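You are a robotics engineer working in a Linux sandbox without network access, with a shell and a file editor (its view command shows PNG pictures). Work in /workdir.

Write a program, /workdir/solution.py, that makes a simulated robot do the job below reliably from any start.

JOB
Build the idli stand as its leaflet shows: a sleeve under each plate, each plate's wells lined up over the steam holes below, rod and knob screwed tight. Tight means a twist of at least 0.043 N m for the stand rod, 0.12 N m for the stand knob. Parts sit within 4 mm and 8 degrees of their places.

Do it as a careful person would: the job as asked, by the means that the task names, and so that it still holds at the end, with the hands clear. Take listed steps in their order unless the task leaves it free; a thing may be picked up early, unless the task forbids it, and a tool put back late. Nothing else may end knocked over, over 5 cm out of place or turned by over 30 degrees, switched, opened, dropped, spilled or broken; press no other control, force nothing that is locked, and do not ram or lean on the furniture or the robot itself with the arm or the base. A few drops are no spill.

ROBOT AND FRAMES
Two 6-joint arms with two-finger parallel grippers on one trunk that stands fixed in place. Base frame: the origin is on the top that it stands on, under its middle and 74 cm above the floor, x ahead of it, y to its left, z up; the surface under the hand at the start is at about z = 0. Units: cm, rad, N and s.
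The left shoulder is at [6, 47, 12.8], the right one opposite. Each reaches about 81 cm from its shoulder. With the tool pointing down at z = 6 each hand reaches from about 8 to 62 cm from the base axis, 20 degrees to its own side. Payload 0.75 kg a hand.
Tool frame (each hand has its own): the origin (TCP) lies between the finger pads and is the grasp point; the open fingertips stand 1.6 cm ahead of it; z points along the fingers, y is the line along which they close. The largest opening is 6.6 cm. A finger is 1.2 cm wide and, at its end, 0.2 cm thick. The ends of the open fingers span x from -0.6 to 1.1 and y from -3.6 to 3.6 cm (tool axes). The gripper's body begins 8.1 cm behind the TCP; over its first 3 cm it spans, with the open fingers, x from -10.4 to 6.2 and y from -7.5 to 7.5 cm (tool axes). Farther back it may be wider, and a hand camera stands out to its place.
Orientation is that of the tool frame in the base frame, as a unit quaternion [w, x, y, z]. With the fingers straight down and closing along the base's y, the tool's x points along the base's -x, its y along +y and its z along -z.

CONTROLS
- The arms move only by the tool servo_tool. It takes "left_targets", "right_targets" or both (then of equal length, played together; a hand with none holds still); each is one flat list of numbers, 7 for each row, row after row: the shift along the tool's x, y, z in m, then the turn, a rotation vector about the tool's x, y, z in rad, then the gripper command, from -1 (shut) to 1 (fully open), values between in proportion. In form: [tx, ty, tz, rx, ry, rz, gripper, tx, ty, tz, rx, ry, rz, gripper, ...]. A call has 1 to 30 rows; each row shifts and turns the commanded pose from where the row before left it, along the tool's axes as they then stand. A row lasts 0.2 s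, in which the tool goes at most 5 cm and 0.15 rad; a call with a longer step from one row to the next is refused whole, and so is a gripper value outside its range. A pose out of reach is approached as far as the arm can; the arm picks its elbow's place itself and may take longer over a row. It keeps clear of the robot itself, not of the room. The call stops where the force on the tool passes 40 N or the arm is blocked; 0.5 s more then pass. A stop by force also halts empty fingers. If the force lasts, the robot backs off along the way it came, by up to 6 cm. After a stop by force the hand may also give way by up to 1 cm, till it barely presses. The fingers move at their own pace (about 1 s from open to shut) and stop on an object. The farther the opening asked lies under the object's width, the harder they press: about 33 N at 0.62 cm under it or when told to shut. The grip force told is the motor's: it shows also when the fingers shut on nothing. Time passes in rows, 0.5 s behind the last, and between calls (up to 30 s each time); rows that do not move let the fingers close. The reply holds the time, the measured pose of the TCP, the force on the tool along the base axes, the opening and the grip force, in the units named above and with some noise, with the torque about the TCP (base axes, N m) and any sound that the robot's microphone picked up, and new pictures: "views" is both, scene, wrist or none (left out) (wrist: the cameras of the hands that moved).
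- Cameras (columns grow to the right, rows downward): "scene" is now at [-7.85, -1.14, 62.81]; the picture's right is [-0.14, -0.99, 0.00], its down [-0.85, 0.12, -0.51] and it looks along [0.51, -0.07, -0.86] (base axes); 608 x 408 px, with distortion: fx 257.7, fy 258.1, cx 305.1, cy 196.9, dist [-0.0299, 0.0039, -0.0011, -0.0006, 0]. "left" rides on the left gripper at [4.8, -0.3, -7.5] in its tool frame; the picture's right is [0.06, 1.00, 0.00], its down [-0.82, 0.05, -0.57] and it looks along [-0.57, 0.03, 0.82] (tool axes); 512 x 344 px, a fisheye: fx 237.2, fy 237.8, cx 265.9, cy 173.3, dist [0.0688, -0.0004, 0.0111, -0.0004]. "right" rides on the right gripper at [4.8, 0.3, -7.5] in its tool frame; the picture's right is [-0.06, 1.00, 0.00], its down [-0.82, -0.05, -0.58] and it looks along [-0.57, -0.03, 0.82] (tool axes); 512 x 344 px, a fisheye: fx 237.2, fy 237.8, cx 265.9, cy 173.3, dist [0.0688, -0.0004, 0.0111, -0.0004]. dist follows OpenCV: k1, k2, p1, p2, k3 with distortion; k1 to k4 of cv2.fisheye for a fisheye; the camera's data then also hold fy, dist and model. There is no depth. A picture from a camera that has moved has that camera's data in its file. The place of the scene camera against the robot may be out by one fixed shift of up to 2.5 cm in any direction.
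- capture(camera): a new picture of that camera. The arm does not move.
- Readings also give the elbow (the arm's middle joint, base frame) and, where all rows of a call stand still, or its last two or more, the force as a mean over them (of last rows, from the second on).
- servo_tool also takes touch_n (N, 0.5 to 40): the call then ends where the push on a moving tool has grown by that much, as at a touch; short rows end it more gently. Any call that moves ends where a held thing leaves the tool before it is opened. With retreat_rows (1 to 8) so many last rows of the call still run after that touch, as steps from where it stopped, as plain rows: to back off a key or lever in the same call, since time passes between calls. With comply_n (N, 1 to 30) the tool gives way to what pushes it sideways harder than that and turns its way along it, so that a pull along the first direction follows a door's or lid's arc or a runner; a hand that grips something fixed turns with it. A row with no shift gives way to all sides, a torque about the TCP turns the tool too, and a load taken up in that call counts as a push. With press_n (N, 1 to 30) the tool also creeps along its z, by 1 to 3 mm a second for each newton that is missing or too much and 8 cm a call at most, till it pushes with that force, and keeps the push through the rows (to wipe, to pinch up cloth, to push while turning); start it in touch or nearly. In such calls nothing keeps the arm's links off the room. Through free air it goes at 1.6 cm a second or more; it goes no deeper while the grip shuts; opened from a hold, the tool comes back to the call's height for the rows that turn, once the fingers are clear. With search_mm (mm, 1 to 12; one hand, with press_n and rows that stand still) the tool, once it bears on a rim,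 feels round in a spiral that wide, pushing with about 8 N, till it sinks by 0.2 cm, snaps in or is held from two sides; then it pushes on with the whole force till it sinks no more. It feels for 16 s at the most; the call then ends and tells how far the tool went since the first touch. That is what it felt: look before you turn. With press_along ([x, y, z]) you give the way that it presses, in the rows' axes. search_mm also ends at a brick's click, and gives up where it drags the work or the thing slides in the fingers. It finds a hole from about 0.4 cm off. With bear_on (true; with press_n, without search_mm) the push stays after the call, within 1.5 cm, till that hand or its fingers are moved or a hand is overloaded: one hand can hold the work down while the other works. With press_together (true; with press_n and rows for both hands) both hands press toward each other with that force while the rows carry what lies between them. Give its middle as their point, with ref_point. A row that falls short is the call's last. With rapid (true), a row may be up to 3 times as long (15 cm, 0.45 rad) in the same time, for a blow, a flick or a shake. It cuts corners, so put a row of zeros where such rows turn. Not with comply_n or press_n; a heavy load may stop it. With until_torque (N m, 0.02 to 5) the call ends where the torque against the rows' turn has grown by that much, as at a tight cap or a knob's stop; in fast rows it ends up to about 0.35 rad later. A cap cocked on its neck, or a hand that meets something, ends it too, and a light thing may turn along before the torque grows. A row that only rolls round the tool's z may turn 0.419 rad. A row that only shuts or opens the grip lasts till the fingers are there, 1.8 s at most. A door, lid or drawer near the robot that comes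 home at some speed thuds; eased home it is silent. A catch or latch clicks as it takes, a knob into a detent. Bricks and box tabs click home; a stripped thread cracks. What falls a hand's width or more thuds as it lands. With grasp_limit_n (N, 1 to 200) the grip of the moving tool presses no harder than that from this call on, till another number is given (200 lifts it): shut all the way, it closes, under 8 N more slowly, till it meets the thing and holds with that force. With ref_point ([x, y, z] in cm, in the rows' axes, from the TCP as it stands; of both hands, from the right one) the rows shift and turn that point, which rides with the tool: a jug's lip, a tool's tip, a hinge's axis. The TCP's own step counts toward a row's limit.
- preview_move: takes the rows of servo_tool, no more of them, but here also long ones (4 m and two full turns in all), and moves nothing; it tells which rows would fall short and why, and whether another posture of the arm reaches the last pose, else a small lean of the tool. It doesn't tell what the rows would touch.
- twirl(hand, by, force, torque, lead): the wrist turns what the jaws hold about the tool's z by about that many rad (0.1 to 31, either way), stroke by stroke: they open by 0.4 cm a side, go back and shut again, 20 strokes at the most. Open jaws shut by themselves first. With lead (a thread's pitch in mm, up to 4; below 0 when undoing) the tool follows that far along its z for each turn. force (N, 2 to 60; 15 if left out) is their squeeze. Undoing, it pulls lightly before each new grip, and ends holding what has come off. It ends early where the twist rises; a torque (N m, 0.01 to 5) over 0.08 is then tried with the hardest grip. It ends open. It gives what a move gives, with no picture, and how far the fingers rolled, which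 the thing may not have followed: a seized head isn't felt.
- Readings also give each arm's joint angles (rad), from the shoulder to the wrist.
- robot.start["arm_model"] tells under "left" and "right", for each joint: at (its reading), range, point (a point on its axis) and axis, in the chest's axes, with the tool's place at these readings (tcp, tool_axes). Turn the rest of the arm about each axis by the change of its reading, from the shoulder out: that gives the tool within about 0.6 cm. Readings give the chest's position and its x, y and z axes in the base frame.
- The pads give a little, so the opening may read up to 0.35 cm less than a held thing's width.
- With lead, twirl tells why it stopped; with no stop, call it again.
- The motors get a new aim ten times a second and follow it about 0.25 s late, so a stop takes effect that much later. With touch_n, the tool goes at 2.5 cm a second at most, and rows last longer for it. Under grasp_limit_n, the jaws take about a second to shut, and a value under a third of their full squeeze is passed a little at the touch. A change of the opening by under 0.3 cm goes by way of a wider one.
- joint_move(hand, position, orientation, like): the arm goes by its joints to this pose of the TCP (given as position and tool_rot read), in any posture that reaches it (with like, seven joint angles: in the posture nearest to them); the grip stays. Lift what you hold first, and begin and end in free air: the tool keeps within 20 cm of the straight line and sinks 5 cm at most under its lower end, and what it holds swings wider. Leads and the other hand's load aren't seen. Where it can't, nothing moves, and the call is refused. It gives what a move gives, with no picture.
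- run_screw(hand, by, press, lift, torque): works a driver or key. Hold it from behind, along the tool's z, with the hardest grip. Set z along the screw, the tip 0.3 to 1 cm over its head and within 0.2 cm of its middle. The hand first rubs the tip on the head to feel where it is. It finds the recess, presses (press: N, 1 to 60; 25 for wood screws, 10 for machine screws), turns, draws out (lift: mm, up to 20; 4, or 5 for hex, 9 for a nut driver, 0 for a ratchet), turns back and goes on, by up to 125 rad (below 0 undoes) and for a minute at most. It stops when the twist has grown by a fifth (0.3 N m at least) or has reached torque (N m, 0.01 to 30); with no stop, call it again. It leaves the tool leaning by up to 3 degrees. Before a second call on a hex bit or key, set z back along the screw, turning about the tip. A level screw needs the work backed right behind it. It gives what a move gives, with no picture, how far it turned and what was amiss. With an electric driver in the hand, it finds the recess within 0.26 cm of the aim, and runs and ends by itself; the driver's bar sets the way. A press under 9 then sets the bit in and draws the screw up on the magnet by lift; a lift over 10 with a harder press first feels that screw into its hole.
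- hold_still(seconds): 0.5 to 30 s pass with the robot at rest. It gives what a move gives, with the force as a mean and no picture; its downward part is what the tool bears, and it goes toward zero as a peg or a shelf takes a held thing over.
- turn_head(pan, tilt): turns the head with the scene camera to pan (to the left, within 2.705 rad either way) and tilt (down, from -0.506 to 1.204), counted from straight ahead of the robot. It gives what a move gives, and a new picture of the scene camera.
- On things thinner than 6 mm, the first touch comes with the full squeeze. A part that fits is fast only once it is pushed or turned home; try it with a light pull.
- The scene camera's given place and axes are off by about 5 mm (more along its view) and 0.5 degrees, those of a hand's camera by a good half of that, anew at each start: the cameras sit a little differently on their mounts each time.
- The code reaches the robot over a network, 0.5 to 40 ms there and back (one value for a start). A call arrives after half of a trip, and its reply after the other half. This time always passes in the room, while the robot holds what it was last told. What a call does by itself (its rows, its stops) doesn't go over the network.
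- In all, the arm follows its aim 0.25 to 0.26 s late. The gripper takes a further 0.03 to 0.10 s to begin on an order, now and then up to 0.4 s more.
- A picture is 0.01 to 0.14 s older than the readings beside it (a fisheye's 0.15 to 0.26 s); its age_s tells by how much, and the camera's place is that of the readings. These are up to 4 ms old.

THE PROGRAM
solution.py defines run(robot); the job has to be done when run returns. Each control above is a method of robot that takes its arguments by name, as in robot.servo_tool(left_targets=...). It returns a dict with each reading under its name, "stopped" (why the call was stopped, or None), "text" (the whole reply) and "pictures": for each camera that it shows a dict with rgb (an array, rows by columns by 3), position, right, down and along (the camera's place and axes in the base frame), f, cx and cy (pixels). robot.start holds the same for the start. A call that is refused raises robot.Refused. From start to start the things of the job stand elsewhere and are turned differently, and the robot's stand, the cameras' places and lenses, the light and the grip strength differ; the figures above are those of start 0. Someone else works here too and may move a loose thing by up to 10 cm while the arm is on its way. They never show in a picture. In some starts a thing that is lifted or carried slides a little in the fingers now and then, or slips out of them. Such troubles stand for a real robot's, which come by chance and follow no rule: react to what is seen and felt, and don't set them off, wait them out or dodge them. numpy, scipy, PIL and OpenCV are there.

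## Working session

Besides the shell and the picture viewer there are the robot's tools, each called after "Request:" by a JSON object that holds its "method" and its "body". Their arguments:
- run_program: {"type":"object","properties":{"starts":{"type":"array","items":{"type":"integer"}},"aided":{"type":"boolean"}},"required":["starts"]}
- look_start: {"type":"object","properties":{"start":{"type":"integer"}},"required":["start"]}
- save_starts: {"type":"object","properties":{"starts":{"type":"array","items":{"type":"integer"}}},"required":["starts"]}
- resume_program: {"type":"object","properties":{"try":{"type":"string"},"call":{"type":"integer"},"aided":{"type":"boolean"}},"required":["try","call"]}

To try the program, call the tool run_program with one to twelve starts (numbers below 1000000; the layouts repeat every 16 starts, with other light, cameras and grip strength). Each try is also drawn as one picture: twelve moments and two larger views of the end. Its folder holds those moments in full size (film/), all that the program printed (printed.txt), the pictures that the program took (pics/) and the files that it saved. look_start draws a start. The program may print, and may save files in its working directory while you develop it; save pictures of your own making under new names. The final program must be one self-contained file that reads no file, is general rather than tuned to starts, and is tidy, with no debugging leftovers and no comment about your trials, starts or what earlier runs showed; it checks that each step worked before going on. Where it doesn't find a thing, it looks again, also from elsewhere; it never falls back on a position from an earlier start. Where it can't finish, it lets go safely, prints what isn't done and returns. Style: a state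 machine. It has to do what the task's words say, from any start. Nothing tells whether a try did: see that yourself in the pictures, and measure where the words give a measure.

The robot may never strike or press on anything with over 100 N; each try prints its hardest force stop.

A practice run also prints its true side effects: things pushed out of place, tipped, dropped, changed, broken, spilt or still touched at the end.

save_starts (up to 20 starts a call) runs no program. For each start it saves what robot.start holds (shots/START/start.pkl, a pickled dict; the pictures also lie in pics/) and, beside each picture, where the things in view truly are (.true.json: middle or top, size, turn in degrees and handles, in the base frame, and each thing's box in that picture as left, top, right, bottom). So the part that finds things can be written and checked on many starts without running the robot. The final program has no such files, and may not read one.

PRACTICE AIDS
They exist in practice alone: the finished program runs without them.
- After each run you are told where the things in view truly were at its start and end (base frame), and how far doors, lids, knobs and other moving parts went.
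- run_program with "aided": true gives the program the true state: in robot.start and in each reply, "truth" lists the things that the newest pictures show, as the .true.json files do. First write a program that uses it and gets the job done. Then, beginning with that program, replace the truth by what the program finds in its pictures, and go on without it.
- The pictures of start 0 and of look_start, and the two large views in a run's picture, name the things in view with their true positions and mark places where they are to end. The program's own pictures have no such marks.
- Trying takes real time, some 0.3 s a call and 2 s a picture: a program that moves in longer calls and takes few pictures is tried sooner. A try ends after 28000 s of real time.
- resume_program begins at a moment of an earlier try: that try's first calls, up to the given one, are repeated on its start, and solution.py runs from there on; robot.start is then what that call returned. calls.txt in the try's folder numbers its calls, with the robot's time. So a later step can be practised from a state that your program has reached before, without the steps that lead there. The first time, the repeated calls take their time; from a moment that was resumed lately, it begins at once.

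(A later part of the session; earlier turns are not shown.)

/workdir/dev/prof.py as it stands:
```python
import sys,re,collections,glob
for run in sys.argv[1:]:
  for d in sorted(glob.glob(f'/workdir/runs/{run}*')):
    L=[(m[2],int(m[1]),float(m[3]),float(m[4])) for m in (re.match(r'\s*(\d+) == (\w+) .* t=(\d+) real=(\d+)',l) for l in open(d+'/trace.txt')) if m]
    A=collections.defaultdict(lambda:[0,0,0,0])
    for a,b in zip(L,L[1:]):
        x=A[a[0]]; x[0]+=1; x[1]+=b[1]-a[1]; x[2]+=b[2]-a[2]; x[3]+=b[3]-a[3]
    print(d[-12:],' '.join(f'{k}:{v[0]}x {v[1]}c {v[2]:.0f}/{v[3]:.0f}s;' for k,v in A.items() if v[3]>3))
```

```bash
cd /workdir; ls; ls runs | tail -5; ls runs/032_start14 | head -50; wc -l src/*.py
```

```text
dev
pics
runs
shots
solution.py
src
start0
028_start0
029_start1
030_start2
031_start0
032_start14
calls.txt
film
film.png
job_0000_clear_view.pkl
job_0002_map_table.pkl
job_0004_calibrate.pkl
job_0035_survey.pkl
job_0037_choose.pkl
job_0037_pick.pkl
job_0037_plan.pkl
job_0050_bring_rod.pkl
job_0050_choose.pkl
job_0059_insert_rod.pkl
job_0075_survey.pkl
job_0078_choose.pkl
job_0078_hold_foot.pkl
job_0086_screw_rod.pkl
job_0091_recover.pkl
job_0094_survey.pkl
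job_0097_choose.pkl
job_0097_hold_foot.pkl
job_0104_screw_rod.pkl
job_0136_check_rod.pkl
job_0141_survey.pkl
job_0144_choose.pkl
job_0144_pick.pkl
job_0144_plan.pkl
job_0153_aim.pkl
job_0153_choose.pkl
job_0160_thread.pkl
job_0166_lower.pkl
job_0169_release.pkl
job_0171_check.pkl
job_0173_survey.pkl
job_0176_choose.pkl
job_0176_pick.pkl
job_0176_plan.pkl
job_0185_aim.pkl
job_0185_choose.pkl
job_0190_thread.pkl
job_0197_lower.pkl
job_0201_release.pkl
job_0203_check.pkl
job_0205_survey.pkl
job_0207_choose.pkl
job_0207_pick.pkl
job_0207_plan.pkl
job_0216_aim.pkl
job_0216_choose.pkl
job_0221_thread.pkl
   124 src/10_geometry.py
   273 src/20_camera.py
    83 src/30_model.py
   122 src/40_parts.py
    65 src/42_things.py
   164 src/45_finding.py
    82 src/50_calibration.py
   143 src/55_room.py
   166 src/60_arm.py
   176 src/65_plans.py
   101 src/70_bench.py
   223 src/75_skills.py
   420 src/80_job.py
  2142 total
```

View /workdir/runs/032_start14/film.png

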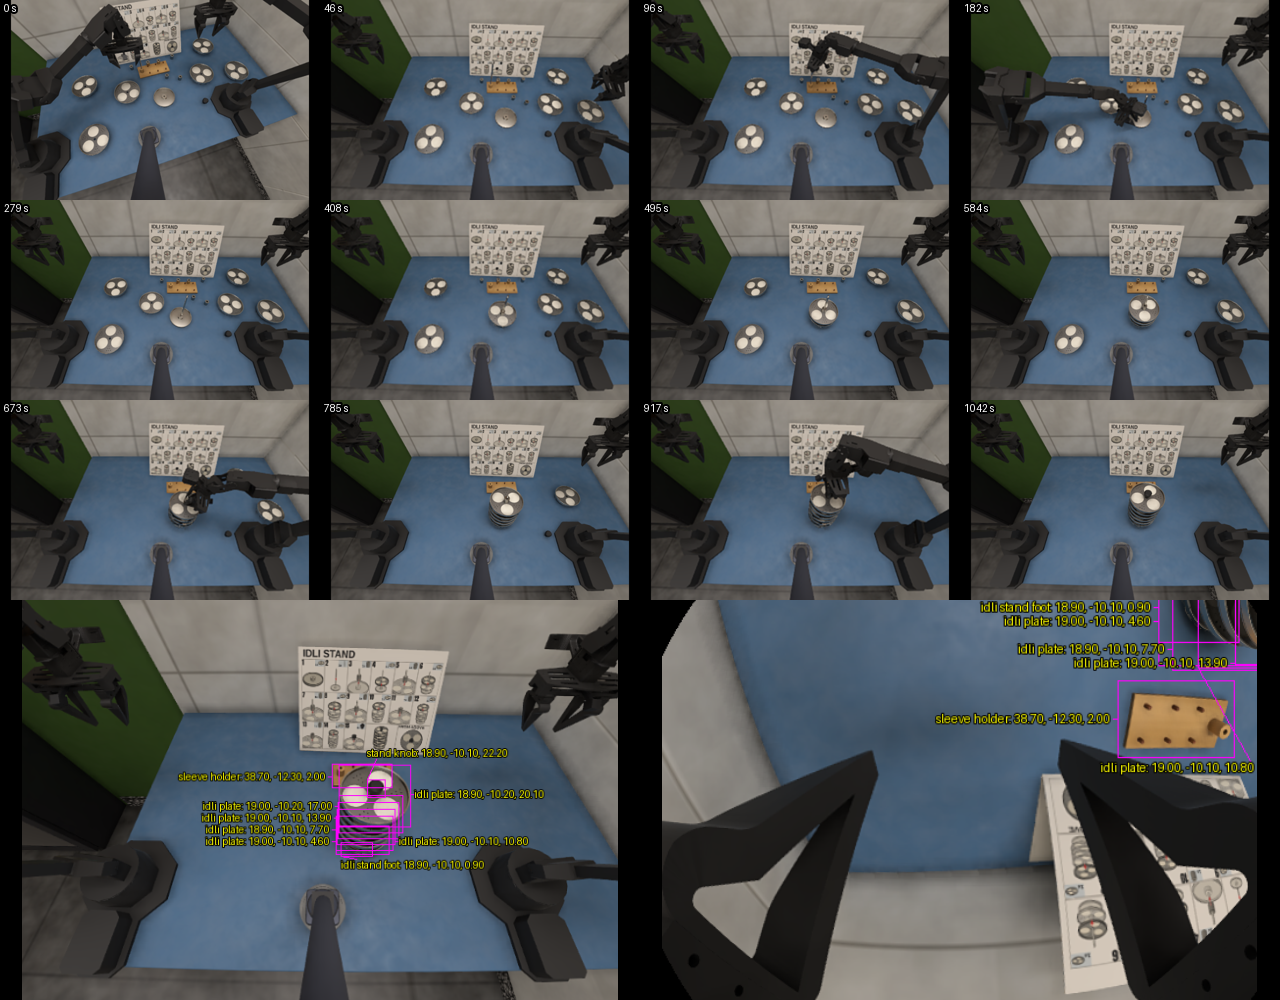

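```bash
cd /workdir; wc runs/032_start14/trace.txt; tail -90 runs/032_start14/trace.txt | cut -c1-260; OMP_NUM_THREADS=1 python3 dev/prof.py 032
```

```text
  783 11620 63520 runs/032_start14/trace.txt
 553     seek <genexpr> q0.68 s1.00 d[ 0.02 -0.02  0.29] r[-0. -0. -0.]
 553     intersect [ 18.9  -10.2   21.84] miss 0.09 moved [ 0.04 -0.02  0.14] | true [18.7, -10.4, 11.2] err [-0.1  -0.05  0.09] yaw -46.0 tilt 0
 555     seek look q0.51 s0.71 d[0.01 0.   0.  ] r[-0.3 -0.4  0.2]
 555     held knob [ 20.88 -12.16  27.65] tilt 0.4 yaw -105.1 w 2.85 | true [20.7, -12.4, 27.5] err [-0.14 -0.03  0.15] yaw 106.0 tilt 1
 555     seek <genexpr> q0.47 s1.00 d[ 0.05 -0.04  0.19] r[-0. -0. -0.]
 555     intersect [ 18.91 -10.22  21.81] miss 0.05 moved [ 0.05 -0.03  0.11] | true [18.7, -10.4, 11.2] err [-0.1  -0.07  0.06] yaw -46.0 tilt 0
 555     intersect [ 18.92 -10.19  21.9 ] miss 0.04 moved [ 0.06 -0.    0.2 ] | true [18.7, -10.4, 11.2] err [-0.09 -0.04  0.15] yaw -46.0 tilt 0
 555     pinpoint the top of the rod [ 18.92 -10.19  21.9 ] 
 555 == thread n=13 right t=853 real=2131
 557     slide r z 26.4 miss [0.16 0.04 0.05] [-0.1 -0.1 -0.1] F [-0.3, 0.0, 0.7]
 558     slide r z 25.3 miss [-0.22  0.02  0.09] [-0.2 -0.   0.3] F [1.6, 3.2, 1.7]
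 559     slide r z 27.6 miss [0.05 0.04 0.16] [ 0.4  0.2 -0.2] F [-1.4, -1.7, -1.7]
 560     slide r z 26.3 miss [ 0.03 -0.11 -0.01] [-0.1 -0.2 -0.2] F [1.3, 2.3, 1.5]
 561     slide r z 25.3 miss [ 0.05 -0.04 -0.07] [-0.2 -0.1  0.2] F [-1.1, -0.3, 0.4]
 562     seek look q0.65 s0.71 d[-0.01 -0.    0.01] r[-0.   0.6  0. ]
 562     held knob [ 18.97 -10.23  23.9 ] tilt 0.7 yaw -104.8 w 2.85 | true [18.8, -10.5, 23.8] err [-0.13  0.02  0.1 ] yaw 107.0 tilt 2
 563     slide r z 23.9 miss [-0.08  0.02  0.36] [ 0.6  0.  -0.2] F [1.5, 2.4, 3.7]
 564     seek look q0.63 s0.71 d[ 0.01 -0.   -0.02] r[-0.1  0.2  0. ]
 564     held knob [ 18.83 -10.17  22.98] tilt 0.5 yaw -105.2 w 2.85 | true [18.7, -10.4, 22.8] err [-0.17 -0.03  0.18] yaw 106.0 tilt 0
 564 == release n=13 right t=862 real=2167
 566     slide r z 29.3 miss [0.03 0.12 0.27] [ 0.2  0.2 -0. ] F [0.3, 0.8, -1.7]
 566     let go
 566 == check n=14 right t=864 real=2175
 568     seek find_seated q0.80 s1.00 d[-0.07 -0.07  0.25] r[-0. -0. -0.]
 568 == survey n=14 right t=866 real=2180
 570   loose  foot [ 18.92 -10.19] | true [18.7, -10.4, 0.9] err [-0.09 -0.04 -0.01] yaw 75.0 tilt 0
 570 == choose n=14 right t=869 real=2190
 570 == screw_knob n=14 right t=869 real=2190
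 572     seek <genexpr> q0.90 s0.98 d[ 0.05 -0.06  0.32] r[0. 0. 0.]
 575     seek <genexpr> q0.61 s0.95 d[0.1  0.02 0.36] r[-0.  0.  0.]
 575     intersect [ 18.89 -10.25  21.37] miss 0.05 moved [-0.03 -0.06  0.37] | true [18.7, -10.4, 11.2] err [-0.12 -0.1  -0.38] yaw -46.0 tilt 0
 575     pinpoint the knob [ 18.89 -10.25  21.37] | true [18.7, -10.4, 22.8] err [-0.12 -0.1   0.17] yaw 106.0 tilt 0
 578     slide r z 27.0 miss [ 0.02 -0.09  0.11] [ 0.2 -0.1  0.2] F [1.5, 3.7, 1.8]
 579     slide r z 25.7 miss [-0.13  0.04  0.04] [ 0.3 -0.   0.3] F [1.0, 4.6, 1.2]
 580     slide r z 24.7 miss [ 0.08 -0.14  0.08] [-0.1 -0.1 -0.3] F [1.2, 3.8, 1.9]
 581     slide r z 27.0 miss [-0.07  0.14 -0.1 ] [0.  0.1 0.1] F [-0.6, -3.3, -2.5]
 582     slide r z 25.7 miss [0.14 0.   0.12] [-0.   0.2  0.1] F [2.1, 3.8, 1.6]
 583     slide r z 24.7 miss [-0.04 -0.02 -0.09] [-0.1  0.1 -0. ] F [2.1, 4.8, 1.5]
 586     TRUE before wind back M [-0.08, 0.06, 0.01] q6 0.019 [('eeve', 15.6, 123.0), ('late', 20.1, 150.0), ('late', 17.0, -150.0), ('knob', 22.8, 106.0)] [[18.7, -10.4, 22.8]]
 588     roll 5.4 {'grasp_limit_n': 8} None q6 2.69 M [0.07, -0.02, 0.01] F [0.0, -2.5, 0.3] [ 18.96 -10.32  24.55] 2.91
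 590     TRUE before wind back M [0.07, 0.0, 0.0] q6 2.698 [('eeve', 15.6, 120.0), ('late', 20.1, 147.0), ('late', 17.0, -153.0), ('knob', 22.8, 157.0)] [[18.8, -10.5, 22.8]]
 592     roll 5.4 {'grasp_limit_n': 8} None q6 2.69 M [-0.09, -0.01, 0.02] F [0.7, 2.7, 0.9] [ 18.78 -10.11  24.48] 2.91
 594     TRUE before wind back M [-0.03, 0.0, 0.05] q6 2.696 [('eeve', 15.6, 118.0), ('late', 20.1, 145.0), ('late', 17.0, -155.0), ('knob', 22.7, -151.0)] [[18.7, -10.4, 22.7]]
 596     roll 5.4 {'grasp_limit_n': 8} None q6 2.70 M [0.01, 0.03, 0.03] F [0.6, 1.0, 0.4] [ 18.83 -10.2   24.31] 2.85
 598     TRUE before wind back M [0.01, 0.07, -0.01] q6 2.703 [('eeve', 15.6, 118.0), ('late', 20.1, 145.0), ('late', 17.0, -155.0), ('knob', 22.6, -99.0)] [[18.7, -10.4, 22.6]]
 600     roll 5.4 {'grasp_limit_n': 8} None q6 2.70 M [0.09, -0.11, 0.05] F [1.3, 0.0, 2.9] [ 18.89 -10.21  24.19] 2.91
 602     TRUE before wind back M [0.05, -0.08, -0.04] q6 2.702 [('eeve', 15.6, 118.0), ('late', 20.1, 145.0), ('late', 17.0, -155.0), ('knob', 22.5, -48.0)] [[18.7, -10.4, 22.5]]
 604     roll 5.4 {'grasp_limit_n': 8} None q6 2.69 M [-0.05, -0.06, 0.01] F [0.1, 1.1, 3.3] [ 18.86 -10.22  24.05] 2.91
 606     TRUE before wind back M [-0.03, -0.05, 0.01] q6 2.696 [('eeve', 15.6, 118.0), ('late', 20.1, 145.0), ('late', 17.0, -155.0), ('knob', 22.4, 3.0)] [[18.7, -10.4, 22.4]]
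 608     roll 5.4 {'grasp_limit_n': 8} None q6 2.70 M [0.03, -0.15, 0.02] F [-0.3, -0.8, 2.5] [ 18.91 -10.24  23.92] 2.85
 610     TRUE before wind back M [-0.03, -0.14, 0.06] q6 2.702 [('eeve', 15.6, 117.0), ('late', 20.1, 144.0), ('late', 17.0, -157.0), ('knob', 22.3, 53.0)] [[18.7, -10.4, 22.3]]
 612     roll 5.4 {'grasp_limit_n': 8} None q6 2.68 M [-0.09, 0.0, 0.15] F [1.0, 2.3, 1.2] [ 18.85 -10.25  23.78] 2.85
 614     TRUE before wind back M [-0.06, 0.04, 0.14] q6 2.683 [('eeve', 15.6, 116.0), ('late', 20.1, 143.0), ('late', 17.0, -157.0), ('knob', 22.2, 113.0)] [[18.7, -10.5, 22.2]]
 618     TRUE shut M [-0.08, 0.06, -0.01] q6 -2.675 [('eeve', 15.6, 116.0), ('late', 20.1, 143.0), ('late', 17.0, -157.0), ('knob', 22.2, 113.0)] [[18.7, -10.5, 22.2]]
 619     roll 2.3 {'until_torque': 0.16} stopped in row 3 (ri q6 -2.61 M [-0.04, 0.09, -0.09] F [0.5, 0.1, 2.2] [ 18.84 -10.26  23.75] 2.79
 621     TRUE 0.16 {} True M [-0.01, 0.08, -0.06] q6 -2.611 [('eeve', 15.6, 116.0), ('late', 20.1, 143.0), ('late', 17.0, -157.0), ('knob', 22.2, 110.0)] [[18.7, -10.5, 22.2]]
 623     TRUE before wind back M [-0.05, 0.07, -0.07] q6 -2.610 [('eeve', 15.6, 116.0), ('late', 20.1, 143.0), ('late', 17.0, -157.0), ('knob', 22.2, 110.0)] [[18.7, -10.5, 22.2]]
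 627     TRUE shut M [-0.04, 0.07, 0.0] q6 -2.716 [('eeve', 15.6, 116.0), ('late', 20.1, 143.0), ('late', 17.0, -157.0), ('knob', 22.2, 110.0)] [[18.7, -10.5, 22.2]]
 628     roll 2.3 {'until_torque': 0.16} stopped in row 3 (ri q6 -2.63 M [-0.08, 0.08, -0.06] F [0.9, 1.9, 1.7] [ 18.84 -10.28  23.74] 2.85
 630     TRUE 0.16 {} True M [-0.05, 0.07, -0.05] q6 -2.628 [('eeve', 15.6, 116.0), ('late', 20.1, 143.0), ('late', 17.0, -157.0), ('knob', 22.2, 105.0)] [[18.7, -10.5, 22.2]]
 632     TRUE before wind back M [-0.03, 0.09, -0.13] q6 -2.628 [('eeve', 15.6, 116.0), ('late', 20.1, 143.0), ('late', 17.0, -157.0), ('knob', 22.2, 105.0)] [[18.7, -10.5, 22.2]]
 636     TRUE shut M [-0.1, 0.06, -0.01] q6 -2.712 [('eeve', 15.6, 116.0), ('late', 20.1, 143.0), ('late', 17.0, -157.0), ('knob', 22.2, 105.0)] [[18.7, -10.5, 22.2]]
 637     roll 2.3 {'until_torque': 0.16, 'press_n': 10} stopped in row 3 (ri q6 -2.65 M [0.15, -0.14, -0.09] F [0.0, 0.5, 0.2] [ 18.86 -10.3   23.73] 2.85
 639     TRUE 0.16 {'press_n': 10} True M [0.15, -0.1, -0.08] q6 -2.651 [('eeve', 15.6, 116.0), ('late', 20.1, 143.0), ('late', 17.0, -157.0), ('knob', 22.2, 101.0)] [[18.7, -10.5, 22.2]]
 641     TRUE before wind back M [0.16, -0.04, -0.12] q6 -2.651 [('eeve', 15.6, 116.0), ('late', 20.1, 143.0), ('late', 17.0, -157.0), ('knob', 22.2, 101.0)] [[18.7, -10.5, 22.2]]
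 645     TRUE shut M [-0.08, 0.0, -0.03] q6 -2.705 [('eeve', 15.6, 116.0), ('late', 20.1, 143.0), ('late', 17.0, -157.0), ('knob', 22.2, 101.0)] [[18.7, -10.5, 22.2]]
 646     roll 2.3 {'until_torque': 0.25} stopped in row 4 (ri q6 -2.48 M [-0.12, 0.07, -0.08] F [0.2, 1.1, 2.2] [ 18.88 -10.42  23.75] 2.82
 648     TRUE 0.25 {} True M [-0.09, 0.06, -0.09] q6 -2.483 [('eeve', 15.6, 105.0), ('late', 20.1, 132.0), ('late', 17.0, -168.0), ('knob', 22.2, 88.0)] [[18.9, -10.6, 22.2]]
 650     TRUE before wind back M [-0.04, 0.05, -0.09] q6 -2.483 [('eeve', 15.6, 105.0), ('late', 20.1, 132.0), ('late', 17.0, -168.0), ('knob', 22.2, 88.0)] [[18.9, -10.6, 22.2]]
 654     TRUE shut M [0.02, 0.07, 0.02] q6 -2.712 [('eeve', 15.6, 105.0), ('late', 20.1, 132.0), ('late', 17.0, -168.0), ('knob', 22.2, 88.0)] [[18.9, -10.5, 22.2]]
 655     roll 2.3 {'until_torque': 0.25, 'press_n': 15} stopped in row 3 (ri q6 -2.68 M [0.31, -0.04, -0.07] F [0.1, 0.4, 0.0] [ 18.85 -10.38  23.73] 2.79
 657     TRUE 0.25 {'press_n': 15} True M [0.28, -0.04, -0.08] q6 -2.679 [('eeve', 15.6, 102.0), ('late', 20.1, 129.0), ('late', 17.0, -171.0), ('knob', 22.2, 89.0)] [[18.8, -10.5, 22.2]]
 659     TRUE before wind back M [0.2, -0.04, -0.05] q6 -2.680 [('eeve', 15.6, 102.0), ('late', 20.1, 129.0), ('late', 17.0, -171.0), ('knob', 22.2, 89.0)] [[18.8, -10.5, 22.2]]
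 663     TRUE shut M [-0.11, -0.11, -0.02] q6 -2.715 [('eeve', 15.6, 102.0), ('late', 20.1, 129.0), ('late', 17.0, -171.0), ('knob', 22.2, 89.0)] [[18.9, -10.5, 22.2]]
 664     roll 2.3 {'until_torque': 0.35, 'press_n': 15} stopped in row 4 (ri q6 -2.57 M [0.26, -0.08, -0.08] F [-1.2, -0.7, -0.5] [ 18.79 -10.31  23.71] 2.79
 666     TRUE 0.35 {'press_n': 15} True M [0.2, -0.08, -0.11] q6 -2.577 [('eeve', 15.6, 100.0), ('late', 20.1, 127.0), ('late', 17.0, -173.0), ('knob', 22.2, 84.0)] [[18.9, -10.3, 22.2]]
 668     TRUE before wind back M [0.18, -0.06, -0.08] q6 -2.577 [('eeve', 15.6, 100.0), ('late', 20.1, 127.0), ('late', 17.0, -173.0), ('knob', 22.2, 84.0)] [[18.9, -10.3, 22.2]]
 672     TRUE shut M [-0.05, 0.09, 0.0] q6 -2.706 [('eeve', 15.6, 100.0), ('late', 20.1, 127.0), ('late', 17.0, -173.0), ('knob', 22.2, 84.0)] [[18.9, -10.3, 22.2]]
 673     roll 2.3 {'until_torque': 0.5, 'press_n': 20} stopped in row 5 (ri q6 -2.48 M [0.06, 0.05, -0.1] F [0.3, 0.6, 2.6] [ 18.71 -10.15  23.56] 2.79
 675     TRUE 0.5 {'press_n': 20} True M [0.02, 0.01, -0.1] q6 -2.475 [('eeve', 15.6, 97.0), ('late', 20.1, 124.0), ('late', 17.0, -176.0), ('knob', 22.2, 80.0)] [[18.9, -10.1, 22.2]]
 676     roll 2.5 {'grasp_limit_n': 200} None q6 -0.02 M [0.01, 0.0, 0.0] F [-0.4, -0.7, -0.1] [ 18.68 -10.28  23.58] 4.59
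 677     slide r z 28.6 miss [ 0.01  0.05 -0.24] [-0.5  0.1 -0.3] F [-1.7, -2.9, -1.7]
 680     seek <genexpr> q0.92 s0.88 d[-0.34 -0.08 -0.22] r[ 0.  0. -0.]
 683     seek <genexpr> q0.85 s0.84 d[-0.25 -0.14 -0.13] r[ 0.  0. -0.]
 683     intersect [19.07 -9.97 20.78] miss 0.01 moved [ 0.18  0.29 -0.22] | true [18.9, -10.1, 11.2] err [-0.13 -0.12 -0.97] yaw -72.0 tilt 0
 683     pinpoint the knob [19.07 -9.97 20.78] | true [18.9, -10.1, 22.2] err [-0.13 -0.12  0.18] yaw 80.0 tilt 0
 683 == survey n=14 right t=1038 real=3139
 686   loose  foot [19.07 -9.97] | true [18.9, -10.1, 0.9] err [-0.13 -0.12 -0.01] yaw 48.0 tilt 0
 686 == choose n=14 right t=1042 real=3147
 686 == finish n=14 right t=1042 real=3147
/032_start14 clear_view:1x 2c 5/6s; map_table:1x 2c 1/7s; calibrate:1x 31c 71/116s; survey:20x 51c 83/209s; plan:16x 0c 0/5s; pick:16x 144c 234/508s; bring_rod:1x 9c 17/36s; insert_rod:1x 16c 18/32s; hold_foot:2x 15c 27/43s; screw_rod:2x 37c 89/217s; recover:3x 5c 4/12s; check_rod:1x 5c 5/10s; aim:14x 78c 112/322s; thread:13x 92c 102/318s; lower:12x 34c 49/202s; release:13x 26c 28/81s; check:13x 26c 28/74s; screw_knob:1x 113c 169/949s;
```

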